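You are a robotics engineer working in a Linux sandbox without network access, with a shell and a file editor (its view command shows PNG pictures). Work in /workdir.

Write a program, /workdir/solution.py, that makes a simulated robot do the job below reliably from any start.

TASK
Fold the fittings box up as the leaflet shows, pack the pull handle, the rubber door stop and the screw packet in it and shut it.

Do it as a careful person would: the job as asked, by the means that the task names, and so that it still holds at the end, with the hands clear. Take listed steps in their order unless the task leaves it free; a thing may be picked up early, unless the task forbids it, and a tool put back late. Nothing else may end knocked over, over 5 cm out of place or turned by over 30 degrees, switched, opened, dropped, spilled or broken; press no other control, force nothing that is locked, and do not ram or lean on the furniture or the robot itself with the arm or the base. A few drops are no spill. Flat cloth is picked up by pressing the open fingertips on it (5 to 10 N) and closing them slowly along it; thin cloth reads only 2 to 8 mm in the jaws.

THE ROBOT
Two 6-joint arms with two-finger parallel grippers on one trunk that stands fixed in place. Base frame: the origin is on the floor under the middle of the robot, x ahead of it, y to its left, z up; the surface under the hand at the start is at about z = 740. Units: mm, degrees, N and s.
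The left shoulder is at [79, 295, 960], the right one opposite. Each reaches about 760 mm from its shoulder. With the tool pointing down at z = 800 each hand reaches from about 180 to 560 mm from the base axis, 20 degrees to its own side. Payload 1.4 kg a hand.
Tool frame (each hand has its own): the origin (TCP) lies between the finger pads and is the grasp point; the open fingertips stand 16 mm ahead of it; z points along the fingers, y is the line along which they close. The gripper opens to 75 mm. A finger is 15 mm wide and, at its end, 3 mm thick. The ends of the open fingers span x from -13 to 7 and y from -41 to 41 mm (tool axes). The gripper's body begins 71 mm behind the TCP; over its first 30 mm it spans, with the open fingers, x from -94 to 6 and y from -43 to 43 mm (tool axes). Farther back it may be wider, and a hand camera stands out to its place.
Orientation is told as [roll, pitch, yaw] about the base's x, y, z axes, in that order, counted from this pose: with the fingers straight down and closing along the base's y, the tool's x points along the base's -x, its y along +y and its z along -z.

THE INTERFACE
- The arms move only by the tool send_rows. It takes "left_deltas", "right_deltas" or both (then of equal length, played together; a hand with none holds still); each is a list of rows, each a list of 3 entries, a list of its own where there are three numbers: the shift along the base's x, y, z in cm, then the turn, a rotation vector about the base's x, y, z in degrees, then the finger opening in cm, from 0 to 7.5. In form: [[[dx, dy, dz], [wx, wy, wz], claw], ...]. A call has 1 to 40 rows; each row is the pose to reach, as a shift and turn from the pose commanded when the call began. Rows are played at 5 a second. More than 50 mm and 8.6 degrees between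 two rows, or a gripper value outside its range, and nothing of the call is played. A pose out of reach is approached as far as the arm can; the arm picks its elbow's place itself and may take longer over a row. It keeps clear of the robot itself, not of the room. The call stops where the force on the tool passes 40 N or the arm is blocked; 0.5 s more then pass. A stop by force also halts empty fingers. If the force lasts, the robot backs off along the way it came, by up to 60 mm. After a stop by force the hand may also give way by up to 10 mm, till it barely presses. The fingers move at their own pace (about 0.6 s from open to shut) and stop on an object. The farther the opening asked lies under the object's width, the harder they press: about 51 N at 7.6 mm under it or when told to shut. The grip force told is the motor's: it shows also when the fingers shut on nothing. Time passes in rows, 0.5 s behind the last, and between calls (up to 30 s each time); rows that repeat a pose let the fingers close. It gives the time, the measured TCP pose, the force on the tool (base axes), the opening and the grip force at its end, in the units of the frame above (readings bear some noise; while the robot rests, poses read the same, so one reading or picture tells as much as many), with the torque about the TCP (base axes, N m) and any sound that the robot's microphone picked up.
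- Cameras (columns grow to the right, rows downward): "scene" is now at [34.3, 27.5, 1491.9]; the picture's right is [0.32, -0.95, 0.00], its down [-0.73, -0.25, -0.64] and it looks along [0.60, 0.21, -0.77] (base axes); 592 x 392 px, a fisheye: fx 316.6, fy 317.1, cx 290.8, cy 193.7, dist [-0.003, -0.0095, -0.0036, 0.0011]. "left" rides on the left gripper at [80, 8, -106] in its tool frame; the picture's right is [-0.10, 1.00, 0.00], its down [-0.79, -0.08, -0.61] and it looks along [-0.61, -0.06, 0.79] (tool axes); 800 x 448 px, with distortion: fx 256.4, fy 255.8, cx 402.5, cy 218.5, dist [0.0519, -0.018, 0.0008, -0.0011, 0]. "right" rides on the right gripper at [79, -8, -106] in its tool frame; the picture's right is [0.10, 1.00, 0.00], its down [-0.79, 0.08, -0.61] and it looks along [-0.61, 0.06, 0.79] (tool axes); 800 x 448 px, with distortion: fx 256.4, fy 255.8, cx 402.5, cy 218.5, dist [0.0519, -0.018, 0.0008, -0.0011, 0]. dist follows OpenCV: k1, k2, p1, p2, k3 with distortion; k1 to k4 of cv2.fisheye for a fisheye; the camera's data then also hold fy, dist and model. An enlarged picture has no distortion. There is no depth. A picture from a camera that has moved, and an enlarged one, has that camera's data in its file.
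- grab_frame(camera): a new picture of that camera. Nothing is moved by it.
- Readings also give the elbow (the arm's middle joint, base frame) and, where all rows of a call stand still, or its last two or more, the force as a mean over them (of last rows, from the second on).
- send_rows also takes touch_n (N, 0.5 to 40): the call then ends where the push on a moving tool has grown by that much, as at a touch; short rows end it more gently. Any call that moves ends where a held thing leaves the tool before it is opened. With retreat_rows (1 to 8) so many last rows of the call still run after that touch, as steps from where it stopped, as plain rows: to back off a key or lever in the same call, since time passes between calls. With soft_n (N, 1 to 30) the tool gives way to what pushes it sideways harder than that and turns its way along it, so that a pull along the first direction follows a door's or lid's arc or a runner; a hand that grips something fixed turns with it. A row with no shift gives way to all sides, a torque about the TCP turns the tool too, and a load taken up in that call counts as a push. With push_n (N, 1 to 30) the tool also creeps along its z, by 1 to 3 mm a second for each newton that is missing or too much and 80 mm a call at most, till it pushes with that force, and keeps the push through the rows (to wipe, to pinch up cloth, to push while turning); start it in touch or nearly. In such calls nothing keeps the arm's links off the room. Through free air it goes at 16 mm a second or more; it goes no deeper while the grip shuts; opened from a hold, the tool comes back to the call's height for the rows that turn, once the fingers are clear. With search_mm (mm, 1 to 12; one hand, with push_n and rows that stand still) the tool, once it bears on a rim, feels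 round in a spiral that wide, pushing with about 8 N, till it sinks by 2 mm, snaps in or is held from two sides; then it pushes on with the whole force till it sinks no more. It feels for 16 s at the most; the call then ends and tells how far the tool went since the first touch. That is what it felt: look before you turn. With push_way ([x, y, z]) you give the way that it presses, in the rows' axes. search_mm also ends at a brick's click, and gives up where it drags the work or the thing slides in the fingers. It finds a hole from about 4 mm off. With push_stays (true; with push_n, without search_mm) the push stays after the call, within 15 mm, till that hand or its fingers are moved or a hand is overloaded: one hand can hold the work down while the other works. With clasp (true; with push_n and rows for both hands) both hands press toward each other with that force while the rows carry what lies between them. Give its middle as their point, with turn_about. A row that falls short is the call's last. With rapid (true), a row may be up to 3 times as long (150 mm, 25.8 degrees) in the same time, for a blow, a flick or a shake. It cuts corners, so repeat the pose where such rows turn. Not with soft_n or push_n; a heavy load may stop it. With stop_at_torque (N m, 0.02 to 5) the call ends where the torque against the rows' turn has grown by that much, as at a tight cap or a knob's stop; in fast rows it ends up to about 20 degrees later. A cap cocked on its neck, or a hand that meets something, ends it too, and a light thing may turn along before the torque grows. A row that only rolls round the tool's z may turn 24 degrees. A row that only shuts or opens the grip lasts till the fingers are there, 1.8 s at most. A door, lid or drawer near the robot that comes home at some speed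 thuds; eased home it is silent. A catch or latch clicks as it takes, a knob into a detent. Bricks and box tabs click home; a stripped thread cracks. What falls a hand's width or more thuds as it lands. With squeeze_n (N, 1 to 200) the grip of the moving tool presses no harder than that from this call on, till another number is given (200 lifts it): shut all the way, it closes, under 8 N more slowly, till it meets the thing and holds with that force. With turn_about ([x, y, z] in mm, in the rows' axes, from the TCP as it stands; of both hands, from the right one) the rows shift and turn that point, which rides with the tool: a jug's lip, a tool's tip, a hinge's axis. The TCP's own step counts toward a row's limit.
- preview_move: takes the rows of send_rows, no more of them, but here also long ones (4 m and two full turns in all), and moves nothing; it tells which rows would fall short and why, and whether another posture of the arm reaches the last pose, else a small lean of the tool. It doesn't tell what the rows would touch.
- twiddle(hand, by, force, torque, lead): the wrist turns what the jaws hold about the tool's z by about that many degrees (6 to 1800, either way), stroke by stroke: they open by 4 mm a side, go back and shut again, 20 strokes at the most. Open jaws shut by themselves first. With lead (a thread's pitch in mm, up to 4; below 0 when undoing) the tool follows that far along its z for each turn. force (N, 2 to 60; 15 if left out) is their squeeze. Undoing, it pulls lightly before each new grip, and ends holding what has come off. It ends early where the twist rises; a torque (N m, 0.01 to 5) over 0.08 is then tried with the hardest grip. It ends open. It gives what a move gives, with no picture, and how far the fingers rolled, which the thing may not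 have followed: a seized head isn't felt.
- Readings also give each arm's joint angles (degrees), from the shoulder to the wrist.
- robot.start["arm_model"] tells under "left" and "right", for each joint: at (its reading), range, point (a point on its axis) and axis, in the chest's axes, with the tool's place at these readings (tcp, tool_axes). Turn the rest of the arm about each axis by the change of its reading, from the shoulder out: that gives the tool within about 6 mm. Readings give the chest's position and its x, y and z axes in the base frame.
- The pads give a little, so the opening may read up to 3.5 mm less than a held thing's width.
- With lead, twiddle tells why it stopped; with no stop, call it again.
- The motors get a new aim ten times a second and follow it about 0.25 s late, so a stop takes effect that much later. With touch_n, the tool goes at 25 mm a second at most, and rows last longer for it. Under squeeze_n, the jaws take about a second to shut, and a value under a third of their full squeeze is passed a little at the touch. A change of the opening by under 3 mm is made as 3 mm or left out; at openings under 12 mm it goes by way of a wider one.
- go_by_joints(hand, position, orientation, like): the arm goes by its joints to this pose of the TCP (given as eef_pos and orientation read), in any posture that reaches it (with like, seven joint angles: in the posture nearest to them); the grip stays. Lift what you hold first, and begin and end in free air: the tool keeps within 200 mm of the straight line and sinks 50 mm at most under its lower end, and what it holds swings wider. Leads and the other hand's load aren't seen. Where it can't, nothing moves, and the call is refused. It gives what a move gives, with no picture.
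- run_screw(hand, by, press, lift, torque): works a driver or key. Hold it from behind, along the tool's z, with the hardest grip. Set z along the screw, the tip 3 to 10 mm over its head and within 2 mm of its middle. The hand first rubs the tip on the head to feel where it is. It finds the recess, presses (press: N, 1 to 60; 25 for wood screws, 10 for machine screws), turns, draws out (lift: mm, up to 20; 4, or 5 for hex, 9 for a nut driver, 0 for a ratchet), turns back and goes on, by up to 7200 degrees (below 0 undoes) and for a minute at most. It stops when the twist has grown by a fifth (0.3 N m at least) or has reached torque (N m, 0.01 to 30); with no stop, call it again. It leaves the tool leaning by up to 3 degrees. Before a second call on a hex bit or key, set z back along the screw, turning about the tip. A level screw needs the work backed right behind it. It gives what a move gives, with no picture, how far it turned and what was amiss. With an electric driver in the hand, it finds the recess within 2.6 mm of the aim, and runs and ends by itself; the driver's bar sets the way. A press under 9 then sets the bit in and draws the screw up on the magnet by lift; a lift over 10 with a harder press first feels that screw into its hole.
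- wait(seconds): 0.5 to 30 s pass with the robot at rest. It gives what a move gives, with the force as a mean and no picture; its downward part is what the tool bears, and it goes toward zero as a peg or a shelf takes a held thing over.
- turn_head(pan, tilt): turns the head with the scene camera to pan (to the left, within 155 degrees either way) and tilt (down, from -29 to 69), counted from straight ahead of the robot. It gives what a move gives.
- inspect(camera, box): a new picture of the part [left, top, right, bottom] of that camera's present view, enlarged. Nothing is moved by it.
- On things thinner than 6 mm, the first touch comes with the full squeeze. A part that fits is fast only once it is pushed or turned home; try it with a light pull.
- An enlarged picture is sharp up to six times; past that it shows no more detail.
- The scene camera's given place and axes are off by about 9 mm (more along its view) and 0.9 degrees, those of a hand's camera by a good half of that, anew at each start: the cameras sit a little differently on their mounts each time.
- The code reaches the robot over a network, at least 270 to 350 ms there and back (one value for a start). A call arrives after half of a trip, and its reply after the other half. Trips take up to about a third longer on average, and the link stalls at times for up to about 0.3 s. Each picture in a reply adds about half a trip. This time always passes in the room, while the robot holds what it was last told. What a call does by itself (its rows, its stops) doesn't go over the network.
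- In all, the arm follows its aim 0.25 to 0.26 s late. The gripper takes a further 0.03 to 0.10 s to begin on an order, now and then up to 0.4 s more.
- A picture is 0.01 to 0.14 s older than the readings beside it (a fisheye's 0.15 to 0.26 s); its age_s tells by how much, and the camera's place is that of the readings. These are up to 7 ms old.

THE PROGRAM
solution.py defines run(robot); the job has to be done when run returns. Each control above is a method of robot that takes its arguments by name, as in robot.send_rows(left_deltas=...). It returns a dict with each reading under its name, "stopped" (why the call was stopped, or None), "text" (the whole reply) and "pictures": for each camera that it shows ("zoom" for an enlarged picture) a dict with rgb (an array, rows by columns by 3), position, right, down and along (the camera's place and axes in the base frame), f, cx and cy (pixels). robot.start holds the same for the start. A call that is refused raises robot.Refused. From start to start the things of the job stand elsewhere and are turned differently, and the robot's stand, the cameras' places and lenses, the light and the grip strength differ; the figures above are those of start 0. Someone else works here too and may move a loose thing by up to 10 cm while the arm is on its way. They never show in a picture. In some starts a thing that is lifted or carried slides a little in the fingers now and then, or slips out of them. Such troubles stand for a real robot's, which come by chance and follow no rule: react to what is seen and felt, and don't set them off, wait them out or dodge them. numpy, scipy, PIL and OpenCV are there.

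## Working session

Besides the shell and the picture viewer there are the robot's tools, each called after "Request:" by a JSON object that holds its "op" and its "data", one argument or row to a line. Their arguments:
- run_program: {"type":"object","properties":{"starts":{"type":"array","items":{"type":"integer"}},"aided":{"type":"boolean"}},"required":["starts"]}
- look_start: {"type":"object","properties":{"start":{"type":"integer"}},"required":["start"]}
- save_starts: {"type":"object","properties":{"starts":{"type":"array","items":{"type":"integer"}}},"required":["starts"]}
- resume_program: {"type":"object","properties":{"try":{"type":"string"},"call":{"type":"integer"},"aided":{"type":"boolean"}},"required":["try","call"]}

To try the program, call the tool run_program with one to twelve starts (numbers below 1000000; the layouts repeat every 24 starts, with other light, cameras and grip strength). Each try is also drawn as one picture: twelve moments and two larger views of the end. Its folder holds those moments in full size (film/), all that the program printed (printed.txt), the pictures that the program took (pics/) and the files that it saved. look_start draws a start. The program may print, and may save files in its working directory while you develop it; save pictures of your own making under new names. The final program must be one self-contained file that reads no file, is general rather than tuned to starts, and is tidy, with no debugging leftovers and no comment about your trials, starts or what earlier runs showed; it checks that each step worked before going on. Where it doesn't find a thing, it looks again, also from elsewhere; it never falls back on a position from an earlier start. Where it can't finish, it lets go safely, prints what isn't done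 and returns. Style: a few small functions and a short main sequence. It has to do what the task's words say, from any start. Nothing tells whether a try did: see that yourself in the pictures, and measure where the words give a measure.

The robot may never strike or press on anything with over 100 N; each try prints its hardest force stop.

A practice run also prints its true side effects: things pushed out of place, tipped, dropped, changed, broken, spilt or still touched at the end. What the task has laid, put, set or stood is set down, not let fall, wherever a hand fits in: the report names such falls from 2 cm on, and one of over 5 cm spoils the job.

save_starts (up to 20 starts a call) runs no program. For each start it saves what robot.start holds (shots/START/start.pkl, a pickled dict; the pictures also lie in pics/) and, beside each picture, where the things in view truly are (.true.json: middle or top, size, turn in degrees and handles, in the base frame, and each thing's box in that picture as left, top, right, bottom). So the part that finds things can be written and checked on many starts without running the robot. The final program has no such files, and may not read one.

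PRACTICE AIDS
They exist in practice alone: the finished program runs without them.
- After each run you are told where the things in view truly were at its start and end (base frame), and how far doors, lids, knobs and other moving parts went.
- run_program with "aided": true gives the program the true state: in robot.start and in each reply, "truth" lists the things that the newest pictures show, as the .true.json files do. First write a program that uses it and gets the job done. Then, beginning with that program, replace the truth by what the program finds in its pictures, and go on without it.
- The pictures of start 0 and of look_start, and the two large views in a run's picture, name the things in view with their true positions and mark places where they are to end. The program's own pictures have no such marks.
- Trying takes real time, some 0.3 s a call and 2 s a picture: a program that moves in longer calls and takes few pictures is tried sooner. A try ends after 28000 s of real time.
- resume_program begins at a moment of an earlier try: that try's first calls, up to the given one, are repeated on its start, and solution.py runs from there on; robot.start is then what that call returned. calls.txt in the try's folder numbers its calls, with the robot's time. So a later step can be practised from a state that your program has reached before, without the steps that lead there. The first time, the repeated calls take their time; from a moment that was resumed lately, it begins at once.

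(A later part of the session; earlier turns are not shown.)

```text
truly, at the start (base frame, mm): fittings box middle [441.0, -26.0, 741.0], turned 14.0 degrees; pull handle middle [314.0, 316.0, 750.0], turned 60.0 degrees; fittings box inside top [440.0, -24.0, 743.0], turned 14.0 degrees; rubber door stop middle [454.0, 457.0, 750.0], turned -16.0 degrees; screw packet middle [500.0, -251.0, 750.0], turned 124.0 degrees; fittings box left lid wing middle [279.0, 140.0, 741.0], turned to 0.0 degrees (shut 90.0, open 0.0); fittings box lid middle [392.0, 165.0, 741.0], turned to 0.0 degrees (shut 90.0, open 0.0); fittings box lid flap middle [370.0, 254.0, 741.0], turned to 0.0 degrees (shut 90.0, open 0.0); fittings box left back ear middle [294.0, 41.0, 741.0], turned to 0.0 degrees (shut 90.0, open 0.0); fittings box back wall middle [416.0, 72.0, 741.0], turned to -0.0 degrees (shut 90.0, open 0.0); fittings box right lid wing middle [503.0, 197.0, 741.0], turned to 0.0 degrees (shut 90.0, open 0.0); fittings box left side middle [318.0, -57.0, 741.0], turned to 0.0 degrees (shut 90.0, open 0.0); fittings box left front ear middle [344.0, -156.0, 741.0], turned to -0.0 degrees (shut 90.0, open 0.0); fittings box right back ear middle [538.0, 103.0, 741.0], turned to 0.0 degrees (shut 90.0, open 0.0); fittings box inner wall middle [479.0, -178.0, 741.0], turned to -0.0 degrees (shut 90.0, open 0.0); fittings box wall top middle [472.0, -151.0, 741.0], turned to -0.0 degrees (shut 90.0, open 0.0)
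truly, at the end (base frame, mm): fittings box middle [389.0, -92.0, 741.0], turned -1.0 degrees; rubber door stop middle [329.0, -103.0, 753.0], turned -2.0 degrees; hanger screw middle [420.0, 553.0, 762.0], turned 0.0 degrees; hanger screw middle [420.0, 578.0, 762.0], turned 0.0 degrees; hanger screw middle [420.0, 603.0, 762.0], turned 0.0 degrees; screw block middle [420.0, 590.0, 750.0], turned -90.0 degrees; electric cross screwdriver middle [534.0, 570.0, 899.0], turned -90.0 degrees; way bar (green end pushed in: it drives in; red: o middle [529.0, 570.0, 848.0], slid to 5.0 (shut -5.0, open 5.0); electric cross screwdriver shaft middle [535.0, 570.0, 795.0], turned to -0.0 degrees (shut 0.0, open 360.0); fittings box wall top middle [388.0, -166.0, 791.0], turned to 87.9 degrees (shut 90.0, open 0.0); tool block middle [535.0, 570.0, 775.0], turned -90.0 degrees; fittings box front wall middle [388.0, -169.0, 766.0], turned to 89.4 degrees (shut 90.0, open 0.0); fittings box inner wall middle [388.0, -162.0, 767.0], turned to 91.2 degrees (shut 90.0, open 0.0); fittings box lid flap middle [388.0, -157.0, 764.0], turned to 84.6 degrees (shut 90.0, open 0.0)
truly, parts that move: fittings box left lid wing turns from 90 (shut) to 0 (open) degrees: 0 at the start, 0 to 170 on the way, 89.4 at the end; fittings box lid turns from 90 (shut) to 0 (open) degrees: 0 at the start, -0.1 to 95.1 on the way, 95.1 at the end; fittings box lid flap turns from 90 (shut) to 0 (open) degrees: 0 at the start, 0 to 101.5 on the way, 84.6 at the end; fittings box left back ear turns from 90 (shut) to 0 (open) degrees: 0 at the start, -13.8 to 165.2 on the way, 89.5 at the end; fittings box back wall turns from 90 (shut) to 0 (open) degrees: -0 at the start, -0 to 90.5 on the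 way, 87.6 at the end; fittings box right lid wing turns from 90 (shut) to 0 (open) degrees: 0 at the start, 0 to 172 on the way, 89.2 at the end; fittings box left side turns from 90 (shut) to 0 (open) degrees: 0 at the start, 0 to 141.2 on the way, 89.7 at the end; fittings box left front ear turns from 90 (shut) to 0 (open) degrees: -0 at the start, -13.8 to 138.7 on the way, 89.6 at the end

start 322: the program ran to its end; ended at 973 s after 351 calls; force stops 0; side effects: none; picture: runs/104_start322/film.png
truly, at the start (base frame, mm): fittings box middle [383.0, -77.0, 741.0], turned -162.0 degrees; pull handle middle [435.0, 369.0, 750.0], turned -20.0 degrees; fittings box inside top [384.0, -78.0, 743.0], turned -162.0 degrees; rubber door stop middle [229.0, 414.0, 750.0], turned 108.0 degrees; screw packet middle [755.0, -298.0, 750.0], turned 87.0 degrees; fittings box right side middle [263.0, -115.0, 741.0], turned to 0.0 degrees (shut 90.0, open 0.0); fittings box right back ear middle [294.0, -211.0, 741.0], turned to 0.0 degrees (shut 90.0, open 0.0); fittings box back wall middle [414.0, -173.0, 741.0], turned to -0.0 degrees (shut 90.0, open 0.0); fittings box right front ear middle [232.0, -17.0, 741.0], turned to -0.0 degrees (shut 90.0, open 0.0); fittings box inner wall middle [336.0, 73.0, 741.0], turned to -0.0 degrees (shut 90.0, open 0.0); fittings box front wall middle [352.0, 20.0, 741.0], turned to -0.0 degrees (shut 90.0, open 0.0); fittings box wall top middle [344.0, 46.0, 741.0], turned to -0.0 degrees (shut 90.0, open 0.0); fittings box right lid wing middle [334.0, -303.0, 741.0], turned to 0.0 degrees (shut 90.0, open 0.0); fittings box lid middle [443.0, -265.0, 741.0], turned to 0.0 degrees (shut 90.0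, open 0.0); fittings box left side middle [503.0, -38.0, 741.0], turned to 0.0 degrees (shut 90.0, open 0.0); fittings box left front ear middle [472.0, 59.0, 741.0], turned to -0.0 degrees (shut 90.0, open 0.0)
truly, at the end (base frame, mm): fittings box middle [405.0, 78.0, 741.0], turned 178.0 degrees; rubber door stop middle [344.0, 96.0, 753.0], turned 31.0 degrees; electric cross screwdriver middle [484.0, 520.0, 899.0], turned -90.0 degrees; way bar (green end pushed in: it drives in; red: o middle [479.0, 520.0, 848.0], slid to 5.0 (shut -5.0, open 5.0); screw block middle [370.0, 540.0, 750.0], turned -90.0 degrees; hub cap middle [300.0, 655.0, 745.0], turned 0.0 degrees; electric cross screwdriver shaft middle [485.0, 520.0, 795.0], turned to -0.0 degrees (shut 0.0, open 360.0); tool block middle [485.0, 520.0, 775.0], turned -90.0 degrees; hub cap middle [300.0, 710.0, 745.0], turned 0.0 degrees; nylon wheel middle [300.0, 780.0, 745.0], turned -90.0 degrees; fittings box wall top middle [407.0, 152.0, 791.0], turned to 88.2 degrees (shut 90.0, open 0.0); fittings box front wall middle [407.0, 155.0, 766.0], turned to 89.4 degrees (shut 90.0, open 0.0); fittings box inner wall middle [407.0, 148.0, 767.0], turned to 91.0 degrees (shut 90.0, open 0.0); fittings box lid flap middle [407.0, 143.0, 764.0], turned to 84.6 degrees (shut 90.0, open 0.0)
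truly, parts that move: fittings box right side turns from 90 (shut) to 0 (open) degrees: 0 at the start, 0 to 141.7 on the way, 89.7 at the end; fittings box right back ear turns from 90 (shut) to 0 (open) degrees: 0 at the start, -14.8 to 163.3 on the way, 89.5 at the end; fittings box back wall turns from 90 (shut) to 0 (open) degrees: -0 at the start, -0 to 90.5 on the way, 87.6 at the end; fittings box right front ear turns from 90 (shut) to 0 (open) degrees: -0 at the start, -14.8 to 139.3 on the way, 89.6 at the end; fittings box inner wall turns from 90 (shut) to 0 (open) degrees: -0 at the start, -0.1 to 107.1 on the way, 91 at the end; fittings box front wall turns from 90 (shut) to 0 (open) degrees: -0 at the start, -0.1 to 90.5 on the way, 89.4 at the end; fittings box wall top turns from 90 (shut) to 0 (open) degrees: -0 at the start, -0.2 to 88.3 on the way, 88.2 at the end; fittings box right lid wing turns from 90 (shut) to 0 (open) degrees: 0 at the start, 0 to 168.5 on the way, 88.7 at the end

start 323: the program ran to its end; ended at 1143 s after 393 calls; force stops 0; side effects: none; picture: runs/104_start323/film.png
truly, at the start (base frame, mm): fittings box middle [296.0, 37.0, 741.0], turned 13.0 degrees; pull handle middle [593.0, 356.0, 750.0], turned -10.0 degrees; fittings box inside top [296.0, 38.0, 743.0], turned 13.0 degrees; rubber door stop middle [417.0, 352.0, 750.0], turned -99.0 degrees; screw packet middle [410.0, -292.0, 750.0], turned 19.0 degrees; fittings box front wall middle [319.0, -62.0, 741.0], turned to -0.0 degrees (shut 90.0, open 0.0); fittings box right lid wing middle [363.0, 258.0, 741.0], turned to 0.0 degrees (shut 90.0, open 0.0); fittings box lid middle [251.0, 229.0, 741.0], turned to 0.0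 degrees (shut 90.0, open 0.0); fittings box wall top middle [326.0, -89.0, 741.0], turned to -0.0 degrees (shut 90.0, open 0.0); fittings box left front ear middle [197.0, -92.0, 741.0], turned to -0.0 degrees (shut 90.0, open 0.0); fittings box inner wall middle [332.0, -116.0, 741.0], turned to -0.0 degrees (shut 90.0, open 0.0); fittings box lid flap middle [230.0, 318.0, 741.0], turned to 0.0 degrees (shut 90.0, open 0.0); fittings box left side middle [173.0, 8.0, 741.0], turned to 0.0 degrees (shut 90.0, open 0.0); fittings box back wall middle [273.0, 135.0, 741.0], turned to -0.0 degrees (shut 90.0, open 0.0); fittings box right back ear middle [396.0, 164.0, 741.0], turned to 0.0 degrees (shut 90.0, open 0.0); fittings box left lid wing middle [138.0, 205.0, 741.0], turned to 0.0 degrees (shut 90.0, open 0.0)
truly, at the end (base frame, mm): fittings box middle [395.0, -81.0, 741.0], turned 4.0 degrees; rubber door stop middle [336.0, -93.0, 753.0], turned -89.0 degrees; electric cross screwdriver middle [434.0, 520.0, 899.0], turned -90.0 degrees; hanger screw middle [320.0, 503.0, 762.0], turned 0.0 degrees; hanger screw middle [320.0, 528.0, 762.0], turned 0.0 degrees; way bar (green end pushed in: it drives in; red: o middle [429.0, 520.0, 848.0], slid to 5.0 (shut -5.0, open 5.0); hanger screw middle [320.0, 553.0, 762.0], turned 0.0 degrees; hanger screw middle [320.0, 578.0, 762.0], turned 0.0 degrees; screw block middle [320.0, 540.0, 750.0], turned -90.0 degrees; electric cross screwdriver shaft middle [435.0, 520.0, 795.0], turned to -0.0 degrees (shut 0.0, open 360.0); tool block middle [435.0, 520.0, 775.0], turned -90.0 degrees; hub cap middle [250.0, 710.0, 745.0], turned 0.0 degrees; fittings box wall top middle [400.0, -155.0, 791.0], turned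 to 87.2 degrees (shut 90.0, open 0.0); fittings box front wall middle [400.0, -158.0, 766.0], turned to 89.4 degrees (shut 90.0, open 0.0); fittings box inner wall middle [400.0, -151.0, 767.0], turned to 91.9 degrees (shut 90.0, open 0.0); fittings box lid flap middle [399.0, -146.0, 764.0], turned to 84.6 degrees (shut 90.0, open 0.0)
truly, parts that move: fittings box front wall turns from 90 (shut) to 0 (open) degrees: -0 at the start, -0.1 to 90.5 on the way, 89.4 at the end; fittings box right lid wing turns from 90 (shut) to 0 (open) degrees: 0 at the start, 0 to 172 on the way, 90.6 at the end; fittings box lid turns from 90 (shut) to 0 (open) degrees: 0 at the start, -1 to 95 on the way, 95 at the end; fittings box wall top turns from 90 (shut) to 0 (open) degrees: -0 at the start, -0.1 to 87.4 on the way, 87.2 at the end; fittings box left front ear turns from 90 (shut) to 0 (open) degrees: -0 at the start, -18 to 141.5 on the way, 89.6 at the end; fittings box inner wall turns from 90 (shut) to 0 (open) degrees: -0 at the start, -0.1 to 116.2 on the way, 91.9 at the end; fittings box lid flap turns from 90 (shut) to 0 (open) degrees: 0 at the start, 0 to 108.2 on the way, 84.6 at the end; fittings box left side turns from 90 (shut) to 0 (open) degrees: 0 at the start, 0 to 142.8 on the way, 89.7 at the end
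```

```bash
cd /workdir && ls && ls runs | tail -30 && wc -l src/*
```

```text
__pycache__
cal.py
cal2.py
cal3.py
clr.py
coll.py
dev
dry.py
dry2.py
dry3.py
dstep.py
e.py
ed.py
ends.py
final.sh
findtest.py
fit2.py
fitv.py
forces.py
fr.py
last.sh
lay.py
lf.py
lf2.py
m.png
m0.png
m1.png
miss.py
mk.sh
mont.py
mq.py
mv.py
off.py
ord.sh
pics
plan.py
poses.py
q.py
runs
sd.py
seg.sh
sh.py
shots
solution.py
src
start0
sum.sh
summ.py
t1.py
t10.py
t2.py
t3.py
t4.py
t5.py
t6.py
t7.py
t8.py
t9.py
tips.py
v.py
zs.py
099_start267
099_start268
099_start269
099_start270
099_start272
099_start273
099_start275
099_start276
099_start281
100_start250
101_start250
102_start2
102_start289
102_start290
102_start291
102_start292
102_start293
103_start290
104_start312
104_start313
104_start314
104_start315
104_start316
104_start317
104_start318
104_start319
104_start320
104_start321
104_start322
104_start323
  253 src/a_model.py
  351 src/b_sight.py
  217 src/c_rig.py
  203 src/d_look.py
  246 src/e_things.py
  347 src/f_fold.py
   81 src/g_shut.py
   36 src/x_main.py
  146 src/y_dev.py
   13 src/z_run.py
 1893 total
```

```bash
cd /workdir && cat src/f_fold.py
```

```text
# ---------------------------------------------------------------- folding

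def hold(rig, hand, at, lean, press=22, edge=0):
    """Brings the box to its work place and pins it to the table there with shut fingers."""
    place_box(rig, edge)
    if hand not in rig.pinning():
        at = np.array([*at, CARD])
        rig.move({hand: [key(at + 80 * Z, 180, (0, lean), 0, 0), key(at + 10 * Z)]})
        rig.move({hand: [key(at), key(force=-press * Z)]}, 12)
        look(rig)


def outer_pad(head, way, gap):
    return np.sign(attitude(head, (0, 0))[:, 1] @ way) * gap / 2


def rolled(head, lean, way, angle):
    """The heading and lean of a hand that has turned with a panel by this angle."""
    return head_and_lean(turn(np.cross(way, Z) * angle) @ attitude(head, lean))


def start_fold(rig, hand, edge, way, depth, head, lean, roll=47):
    """Catches a flat panel's edge with one finger, pins the card behind its crease with the other and rolls it up."""
    at, gap, press = np.array([*edge, CARD]) - (depth + 7) * way, depth + 15, -23 * Z - 4 * way
    pad = -outer_pad(head, way, gap)
    rolling = [key(at + 4 * way, *rolled(head, lean, way, angle), depth - 12 if angle > 25 else 0, pad * depth / gap,
                   press + (Z + 0.4 * way) * angle / 5) for angle in (0, 12, 24, 33, roll)]
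    for tilt in (-2, -1, -3, -2, 0):
        rig.move({hand: [key(at + 70 * Z, *rolled(head, lean, way, tilt), gap, pad), key(at + 10 * Z)]})
        rig.move({hand: [key(at), key(force=press), key(gap=0, force=press)]}, 10, hold=3, squeeze_n=19)
        rig.move({hand: rolling[:3]}, 28, hold=2)
        caught = rig.gap(hand) > depth - 16
        if caught:
            rig.move({hand: rolling[3:]}, 28, hold=1)
        rig.move({hand: [key(at + 4 * way + 3 * Z), key(gap=gap, pad=pad), key(at + 45 * Z, head, lean)]})
        if caught:
            return
    raise Failed("a panel's edge could not be lifted")


def press_over(rig, hand, name, spot, goal, peak):
    """Presses a standing panel on over in short steps, each from where it has got to and as hard as it needs."""
    _, crease, way, _ = PANELS[name]
    for _ in range(12):
        lever = rig.where(hand) - (*crease, CARD / 2)
        angle = 93 - np.degrees(np.arctan2(lever @ way, lever[2]))
        force = np.clip(np.linalg.norm(rig.last[hand][FORCE]) + (goal - angle) / 12, 2, 14)
        if goal == peak and angle > peak - 4:
            return
        goal = min(angle + 18, peak)
        at, frame = on_panel(name, spot, {name: goal})
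        rig.move({hand: [key(at, force=force * frame[:, 2])]}, 14)
        peek(rig, hand)


def bend(rig, hand, name, edge, poses, force, head, lean, wedge=2):
    """Takes a panel's raised edge with the inside of the outer finger and carries it through these folds."""
    way, path = PANELS[name][2], []
    for share, angles in zip(np.linspace(0, 1, len(poses)), poses):
        at, frame = on_panel(name, [*edge, 0], angles)
        low = max(0, 1 - 2.5 * share)
        pose, finger = rolled(head, lean, way, -wedge * low), turn(np.cross(Z, way) * wedge * low) @ Z
        at = at - 2 * frame @ way - 10 * (finger if frame[:, 2] @ finger > 0 else frame @ way)
        push = min(2 * share, 0.25 + 0.75 * share) * Z - 0.45 * low * way
        path.append(key([*at[:2], max(at[2], 2)], *pose, force=force * frame @ push))
    at, rising = path[0][AT] + (11 + wedge / 5) * way, [angles[name] for angles in poses if angles[name] < 104]
    rig.move({hand: [key(at + 70 * Z, path[0][HEAD], path[0][LEAN], 70, outer_pad(head, way, 70)), key(at)]})
    rig.move({hand: path[:len(rising)]}, 14, hold=1)
    if len(rising) < len(path):
        press_over(rig, hand, name, (*edge, 0) - 12 * way, rising[-1], poses[-1][name])
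    else:
        rig.insist(hand, unit(path[-1][FORCE]), 2 * force)
    peek(rig, hand)
    back = [key(waypoint[AT] + 2 * Z) for waypoint in path[-2:len(path) * 2 // 5 - 1:-1]]
    rig.move({hand: back + [key(back[-1][AT] + 10 * way), key(back[-1][AT] + 10 * way + 55 * Z)]}, 14)


def sweep(name, first, last, count=10):
    return [{name: angle} for angle in np.linspace(first, last, count)]


def any_fold(name):
    return sweep(name, -60, 140, 101) if name.endswith(" ear") else sweep(name, 0, 104, 53)


def between(names, *stages):
    steps = [np.linspace(a, b, 4)[:3] for a, b in zip(stages, stages[1:])] + [stages[-1:]]
    return [dict(zip(names, angles)) for angles in np.concatenate(steps)]


def fold_panel(rig, hand, name, edge, head, lean, peak, force, least, curled=False):
    """Folds a flat panel so far over that it stays at the least angle or more when it has sprung back."""
    _, crease, way, _ = PANELS[name]
    for more in (0, 5, 10):
        if rig.angle(name) >= least:
            return
        if rig.angle(name) < 32 and not curled:
            start_fold(rig, hand, edge, way, np.subtract(edge, crease) @ way[:2], head, lean)
        bend(rig, hand, name, edge, sweep(name, 10, peak + more, 11), force, head, lean)
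        make_way(rig, hand)
        look(rig, any_fold(name))
    if rig.angle(name) < least:
        raise Failed(f"the {name} does not stay up")


def fold_sides(rig):
    front, back = rig.hands()
    for name, u, lean in (("far side", 150.5, 20), ("near side", -150.5, 5)):
        hold(rig, back, (-15, 55), -38, edge=u)
        fold_panel(rig, front, name, (u, -50), 270, (0, lean), peak=151, force=7, least=70)


def swing_ear(rig, hand, name, lever):
    """Swings a standing ear in with the outer finger, tip first and rising, so that it does not dig in."""
    parent, crease, way, _ = PANELS[name]
    (u, v), path = np.sign(crease), []
    for angle in np.linspace(min(rig.angle(name) - 28, -38), 112, 8):
        at, frame = on_panel(name, np.array([u * (112 + max(0, angle) / 25), crease[1], -5]) + lever * way,
                             {parent: 74 if angle > 0 else 90, name: angle})
        lean = np.interp(angle, (-40, 0), (0, 14)) * frame[0, 2], -36 * v
        path.append(key(at, 180 - 90 * v, lean, force=0.7 * frame[:, 2]))
    at, head = path[0][AT], path[0][HEAD]
    rig.move({hand: [key(at + 75 * Z, head, path[0][LEAN], 72, outer_pad(head, u * X, 72)), key(at)]})
    rig.move({hand: path}, 16, hold=1)
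    peek(rig, hand)
    rig.move({hand: [key(path[4][AT]), key(path[3][AT] + 12 * way + 10 * Z), key(path[3][AT] + 12 * way + 65 * Z)]}, 25)


def pinch_ear(rig, hand, name, width):
    """Straddles a side wall, which doubles its ear back, and squeezes the two together."""
    u, v = np.sign(PANELS[name][1])
    away, over = np.array([u * 110, v * 128, 24]), np.array([u * 99, v * 52, 24])
    rig.move({hand: [key(away + 55 * Z, 180 - 90 * v, (0, -25 * v), 60, 0), key(away)]})
    rig.move({hand: [key(over)]}, 16)
    rig.move({hand: [key(over - u * (width / 2 - 4) * X, gap=width)]}, hold=3, squeeze_n=200)
    peek(rig, hand)
    rig.move({hand: [key(over, gap=50), key(over + 28 * v * Y), key(over + 28 * v * Y + 55 * Z)]}, 25)


def fold_ears(rig, hand, end, width, least):
    for name in (f"near {end} ear", f"far {end} ear"):
        look(rig, any_fold(name))
        for lever, share in ((43, 1), (37, 0.8), (46, 0.6)):
            if rig.angle(name) >= least:
                break
            if rig.angle(name) < 55:
                swing_ear(rig, hand, name, lever)
            pinch_ear(rig, hand, name, width * share)
            make_way(rig, hand)
            rig.belief.set_folds({name: 90})
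            look(rig, any_fold(PANELS[name][0]), any_fold(name))
        if rig.angle(name) < least:
            raise Failed(f"the {name} does not stay in")


def fold_back_ears(rig):
    front, back = rig.hands()
    hold(rig, front, (-15, -28), 30, 14)
    fold_ears(rig, back, "back", width=12, least=85)


def fold_front_ears(rig):
    """These ears are left to spring out a little, so that they lie against the front wall when it comes up."""
    front, back = rig.hands()
    hold(rig, back, (-15, 55), -38, 14)
    fold_ears(rig, front, "front", width=31, least=64)


FRONT = ("front", "top", "inner")
LOCKED = {"front": 90, "top": 80, "inner": 100, "near side": 90, "far side": 90, "near front ear": 90, "far front ear": 90}
UNLOCKED = [dict(zip(FRONT, (wall, 0.7 * curl, 0.3 * curl))) for wall in range(0, 80, 4) for curl in range(0, 140, 10)]


def raise_front(rig, hand):
    """Lifts the three front panels as one and bends them up against the ears."""
    start_fold(rig, hand, (-25, -178), -Y, 50, 180, (0, 0), 38)
    bend(rig, hand, "inner", (-20, -178), between(FRONT, (0, 5, 5), (45, 10, 15), (84, 14, 18)), 1.5, 180, (10, 0), 35)
    make_way(rig, hand)
    look(rig, UNLOCKED)
    if rig.angle("front") < 25:
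        raise Failed("the front wall does not stay up")


def along_top(wall, top, depth=58, gap=None):
    """Fingers that reach so far down over the inner wall and the wall's top, at these folds."""
    at, _ = on_panel("top", [-18, depth - 181, CARD / 2], {"front": wall, "top": top})
    return key(at, *rolled(180, (10, 0), Y, 90 - wall - top), gap, 0)


def crease_top(rig, hand):
    """Takes the inner wall and the narrow wall top together and bends them over, so that they will clear the ears."""
    wall, top = rig.angle("front"), rig.angle("top") + rig.angle("inner")
    rig.move({hand: [along_top(wall, top, -20, 44)]})
    rig.move({hand: [along_top(wall, top)]}, 20)
    rig.grasp(hand, 20)
    peek(rig, hand)
    rig.move({hand: [along_top(*folds) for folds in np.linspace((wall, top), (42, 96), 5)]}, 30, hold=1)
    peek(rig, hand)
    rig.move({hand: [along_top(47, 48)]}, 30)
    rig.move({hand: [key(gap=36), along_top(47, 48, -20)]}, 25)
    make_way(rig, hand)
    look(rig, UNLOCKED)


def on_inner(*stages):
    """The inner finger on the inner wall, through stages of three folds and a push along v and z."""
    return [key(on_panel("inner", [-10, -166, 0], stage)[0], 180, (0, 0), 66, 33, (0, stage["v"], stage["z"]))
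            for stage in between(FRONT + ("v", "z"), *stages)]


def roll_over(rig, hand):
    """Presses the inner wall down over the ears; easing off in between lets them slide back to the front wall."""
    wall, *curl = (rig.angle(name) for name in FRONT)
    level, eased, down = (68, 82, 50, -2, -8), (84, 58, 29, 0.5, -2.5), (84, 80, 58, -2, -9)
    path = on_inner((wall - 15, *curl, 0, 0), (min(76, 150 - sum(curl)), *curl, 1, -1), level)
    rig.move({hand: [key(path[0][AT] + 40 * Z, 180, (0, 0), 66, 33), path[0]]})
    rig.move({hand: path}, 14)
    peek(rig, hand)
    for _ in range(7):
        rig.move({hand: on_inner(level, eased)}, 8, hold=2)
        peek(rig, hand)
        rig.move({hand: on_inner(eased, down)}, 14)
        peek(rig, hand)
        if rig.where(hand)[2] < 38:
            rig.move({hand: on_inner(down, (88, 84, 74, -5, -4))}, 14)
            peek(rig, hand)
            return True
    return False


def lock_tabs(rig, hand):
    """Squeezes the inner wall against the front wall; rolling the fingers lifts it over the floor or drives it down."""
    rig.move({hand: [key(gap=0, pad=18, force=(0, -4, -2))]}, 8, hold=2, squeeze_n=200)
    peek(rig, hand)
    for squeeze, roll in ((24, 14), (30, 18), (36, 22), (30, 22)):
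        lifting = [key((-10, -72, 19), lean=(0, roll), pad=0)] if rig.gap(hand) > 14 else []
        rig.move({hand: lifting + [key((-10, -73, 17), lean=(0, 0), pad=0)]}, 12, hold=3, squeeze_n=200)
        peek(rig, hand)
        if 5 < rig.gap(hand) < 14:
            rig.move({hand: [key(lean=(0, -roll), force=(0, -8, -8))]}, 12, hold=3, squeeze_n=squeeze)
            peek(rig, hand)
        if rig.clicked:
            break
    rig.move({hand: [key(), key(gap=36), key(lean=(0, 0))]}, 12)


def tuck_front(rig, hand):
    if roll_over(rig, hand):
        lock_tabs(rig, hand)
    make_way(rig, hand)
    look(rig, [LOCKED] + [{**{name: rig.angle(name) for name in LOCKED}, **folds} for folds in UNLOCKED])
    if rig.angle("front") < 90:
        raise Failed("the front wall's tabs are not in their slots")


def bear_on_front(rig, hand, force):
    """Presses the front wall's top down with both fingers."""
    rig.move({hand: [key((0, -60, 115), 92, (0, 48), 60, 0), key((0, -60, 63))]})
    rig.move({hand: [key((0, -60, 52)), key(force=-force * Z)]}, 12, hold=2)


def fold_front(rig):
    front, back = rig.hands()
    hold(rig, back, (-20, 55), -42)
    if rig.angle("front") < 25:
        raise_front(rig, front)
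    if sum(rig.angle(name) for name in FRONT) < 78:
        crease_top(rig, front)
    if rig.angle("front") < 90:
        tuck_front(rig, front)
    bear_on_front(rig, front, 27)
    if not rig.clicked:
        raise Failed("the front wall's tabs did not click home")


def lift_lid(rig, hand):
    """Curls the flap's edge, takes it and draws the lid and the back wall up by it, so that a finger fits under them."""
    if rig.angle("flap") < 32:
        start_fold(rig, hand, (-15, 310), Y, 41.5, 180, (0, 0))
        rig.belief.set_folds({"flap": 22})
    path = [key(on_panel("flap", [-30, 292, 1.5], {"back": a, "lid": -max(0, a - 40) / 2, "flap": 50})[0],
                *rolled(180, (10, 0), Y, min(a, 20 + a / 2) - 40), force=a / 25 * turn(a * X) @ Y)
            for a in np.linspace(0, 64, 9)]
    rig.move({hand: [key(path[0][AT] + (0, 30, 40), path[0][HEAD], path[0][LEAN], 56, 0), key(path[0][AT] + 14 * Y)]})
    peek(rig, hand)
    rig.move({hand: path[:1]}, 14)
    rig.grasp(hand, 20)
    peek(rig, hand)
    rig.move({hand: path}, 30, hold=1)
    peek(rig, hand)
    rig.move({hand: path[:2:-1]}, 30)
    rig.move({hand: [key(gap=40)]}, hold=1)
    rig.move({hand: [key(path[3][AT] + (0, 40, 15)), key(path[3][AT] + (0, 90, 30))]})


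def lid_slope(rig):
    _, v, z = on_panel("lid", [0, 268.5, 0], rig.belief.angles())[0]
    return np.degrees(np.arctan2(z, v - 76.5))


def on_lid(back, lid, reach, push):
    """A fingertip on the lid's outside at these folds, so far from its crease."""
    at, frame = on_panel("lid", [-10, 125.6 + reach, -3], {"back": back, "lid": lid})
    return key(at, 180, (0, -52), 0, 0, push * frame[:, 2])


def raise_back(rig):
    """Reaches under the lid and pushes on it near its crease, which brings the back wall up."""
    front, back = rig.hands()
    hold(rig, front, (-15, 30), 36, 16)
    if lid_slope(rig) < 10:
        lift_lid(rig, back)
        look(rig, OPEN)
    if lid_slope(rig) < 10:
        raise Failed("the lid does not stay off the table")
    rig.move({back: [key((-70, 345, 110), 180, (0, -25), 0, 0), key((-75, 305, 16), lean=(0, -52))]})
    rig.move({back: [key((-10, 238, 14)), key((-10, 212, 62)), on_lid(42, 14, 100, 0), on_lid(52, 22, 90, 0),
                     on_lid(55, 22, 35, 0)]}, 22)
    peek(rig, back)
    rig.move({back: [on_lid(70, 20, 30, 2), on_lid(92, 20, 30, 3)]}, 18, hold=1)
    peek(rig, back)
    rig.move({back: [key((-10, 120, 60)), key((-10, 200, 40)), key((-40, 310, 50), lean=(0, -20))]}, 25)
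    make_way(rig, back)
    look(rig, OPEN)
    if lid_slope(rig) < 28:
        raise Failed("the back wall does not stay up")


def hold_on_back(rig, hand, edge=0):
    """Rocks the box onto its back wall, whose fold stays as it is, and pins the lid to the table."""
    place_box(rig, edge)
    if hand not in rig.pinning():
        rock(rig, hand, "back", 142, 22)
        look(rig, sweep("base", 10, 56, 24))


def fold_wings_and_flap(rig):
    """The flap is only half folded: its spring against the front wall is what keeps the lid shut."""
    front, back = rig.hands()
    for name, u in (("far wing", 138), ("near wing", -138)):
        hold_on_back(rig, front, u)
        fold_panel(rig, back, name, (u, 229), 90, (0, -20), peak=168, force=8, least=84)
    fold_panel(rig, back, "flap", (-15, 310), 180, (0, -10), peak=95, force=3, least=40, curled=True)
    make_way(rig, front)
    look(rig, OPEN)
    if lid_slope(rig) < 33:
        raise_back(rig)
```

```bash
cd /workdir && cat src/g_shut.py src/x_main.py
```

```text
# ---------------------------------------------------------------- shutting

TUCKED = [{"back": back, "lid": slope - back, "flap": 268 - slope} for back in (80, 85, 90) for slope in range(168, 185, 2)]


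def astride(lid, reach, tilt, along=0, down=0):
    """One finger on the lid, so far from its crease; the other lies beyond the lid's end, by tilt degrees lower."""
    at, frame = on_panel("lid", [-10, 125.6 + reach, -1], {"back": 90, "lid": lid})
    return key(at, 180, (0, lid + tilt - 90), 74, 37, frame @ (0, -along, down))


def prop(push):
    """The shut fingers against the back wall."""
    return key((-10, 80, 38), 180, (0, -60), 0, 0, (0, -push, -push / 5))


def against_prop(rig, *stages):
    front, back = rig.hands()
    rig.move({front: [astride(*stage) for stage in stages], back: [prop(stage[3] + 1) for stage in stages]}, 10, hold=1)
    peek(rig, front)


def bring_lid_over(rig):
    """Swings the lid over the box while the other hand bears on the front wall; then that hand takes the lid over."""
    front, back = rig.hands()
    bear_on_front(rig, front, 12)
    look(rig)
    wall, lid = rig.angle("back"), rig.angle("lid")
    stages = between(("back", "lid", "reach", "push"), (wall - 15, lid, 112, 0), (88, max(lid, 8), 112, 1),
                     (90, max(lid, 44), 95, 1.5), (90, 58, 85, 2))
    rig.move({back: [key((-60, 345, 150), 180, (0, -25), 0, 0), key((-65, 300, 65), lean=(0, -52))]})
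    rig.move({back: [on_lid(**stage) for stage in stages] + [key(force=-2 * Z)]}, 18)
    peek(rig, front)
    rig.move({front: [key((0, -60, 60)), key((-30, -105, 70), lean=(0, 40)), key((-30, -145, 130), 180, (0, 20), 74),
                      astride(48, 135, 62)]}, 25)
    rig.move({front: [astride(54, 122, 52), astride(60, 122, 45, down=1.2)]}, 12)
    rig.move({back: [on_lid(90, 45, 80, 0), key((-10, 105, 70)), key((-10, 100, 38), lean=(0, -60))]}, 25)
    rig.move({back: [prop(0.5)]}, 12)
    peek(rig, front)


def tuck_flap(rig):
    """Bends the flap in till it lies along the finger, and lowers it behind the front wall; tells if it went in."""
    front, _ = rig.hands()
    against_prop(rig, (60, 118, 20, 0, 1.2), (59, 99, 10, 0.5, 1.5), (59, 88, 21, 1.5, 1.7))
    against_prop(rig, (59, 75, 26, 5, 2))
    for push, tilt in ((8, 25), (11, 28)):
        against_prop(rig, (60, 66, tilt, push, 2))
        against_prop(rig, (77, 66, 20, push, 2.5))
        against_prop(rig, (78, 72, 19, 0, 2), (79, 82, 15, 0, 2))
        against_prop(rig, (88, 84, -10, 0, 6))
        if rig.where(front)[2] < 64:
            return True
    return False


def lid_is_down(rig, ajar):
    """Looks at the lid; its slope is judged once the picture is lined up on the near wall's top edge."""
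    shot, evidence = look(rig, TUCKED + ajar), rig.belief.evidence
    shot = max((dict(shot, position=shot["position"] + shift * X) for shift in range(-8, 9)),
               key=lambda view: evidence(view, {"near side": 90}))
    rig.belief.set_folds(max(TUCKED + ajar, key=lambda angles: evidence(shot, angles)))
    return rig.angle("back") + rig.angle("lid") >= 174


def shut(rig):
    front, back = rig.hands()
    ajar = [{**folds, "flap": rig.angle("flap")} for folds in OPEN if folds["back"] < 67]
    bring_lid_over(rig)
    if tuck_flap(rig):
        against_prop(rig, (91, 84, -14, 0, 10))
        rig.move({back: [prop(5)]}, 8, hold=1)
        peek(rig, front)
    rig.move({back: [key((-10, 100, 40))]}, 12)
    for hand in (back, front):
        make_way(rig, hand)
    rig.robot.wait(seconds=5)
    if not lid_is_down(rig, ajar):
        raise Failed("the lid is not shut")
# ---------------------------------------------------------------- the job

STEPS = [clear_table, fold_sides, fold_back_ears, fold_front_ears, fold_front, raise_back, fold_wings_and_flap,
         pack, shut]


def let_go(rig):
    for hand in SIDE:
        if rig.where(hand)[2] < 80:
            make_way(rig, hand)


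def attempt(rig, step, tries=3):
    """Does a step; when it fails, looks at the box, draws it back to its place and does what is left of the step."""
    for done in range(tries):
        try:
            if done and step in STEPS[1:]:
                hands_aside(rig)
                look(rig)
                place_box(rig)
            return step(rig)
        except Failed:
            if done == tries - 1:
                raise
        finally:
            let_go(rig)


def run(robot):
    rig = Rig(robot)
    try:
        for step in [calibrate] + STEPS:
            attempt(rig, step)
    except (Failed, robot.Refused) as trouble:
        print(f"Not done from '{step.__name__}' on: {trouble}")
    hands_aside(rig)
```

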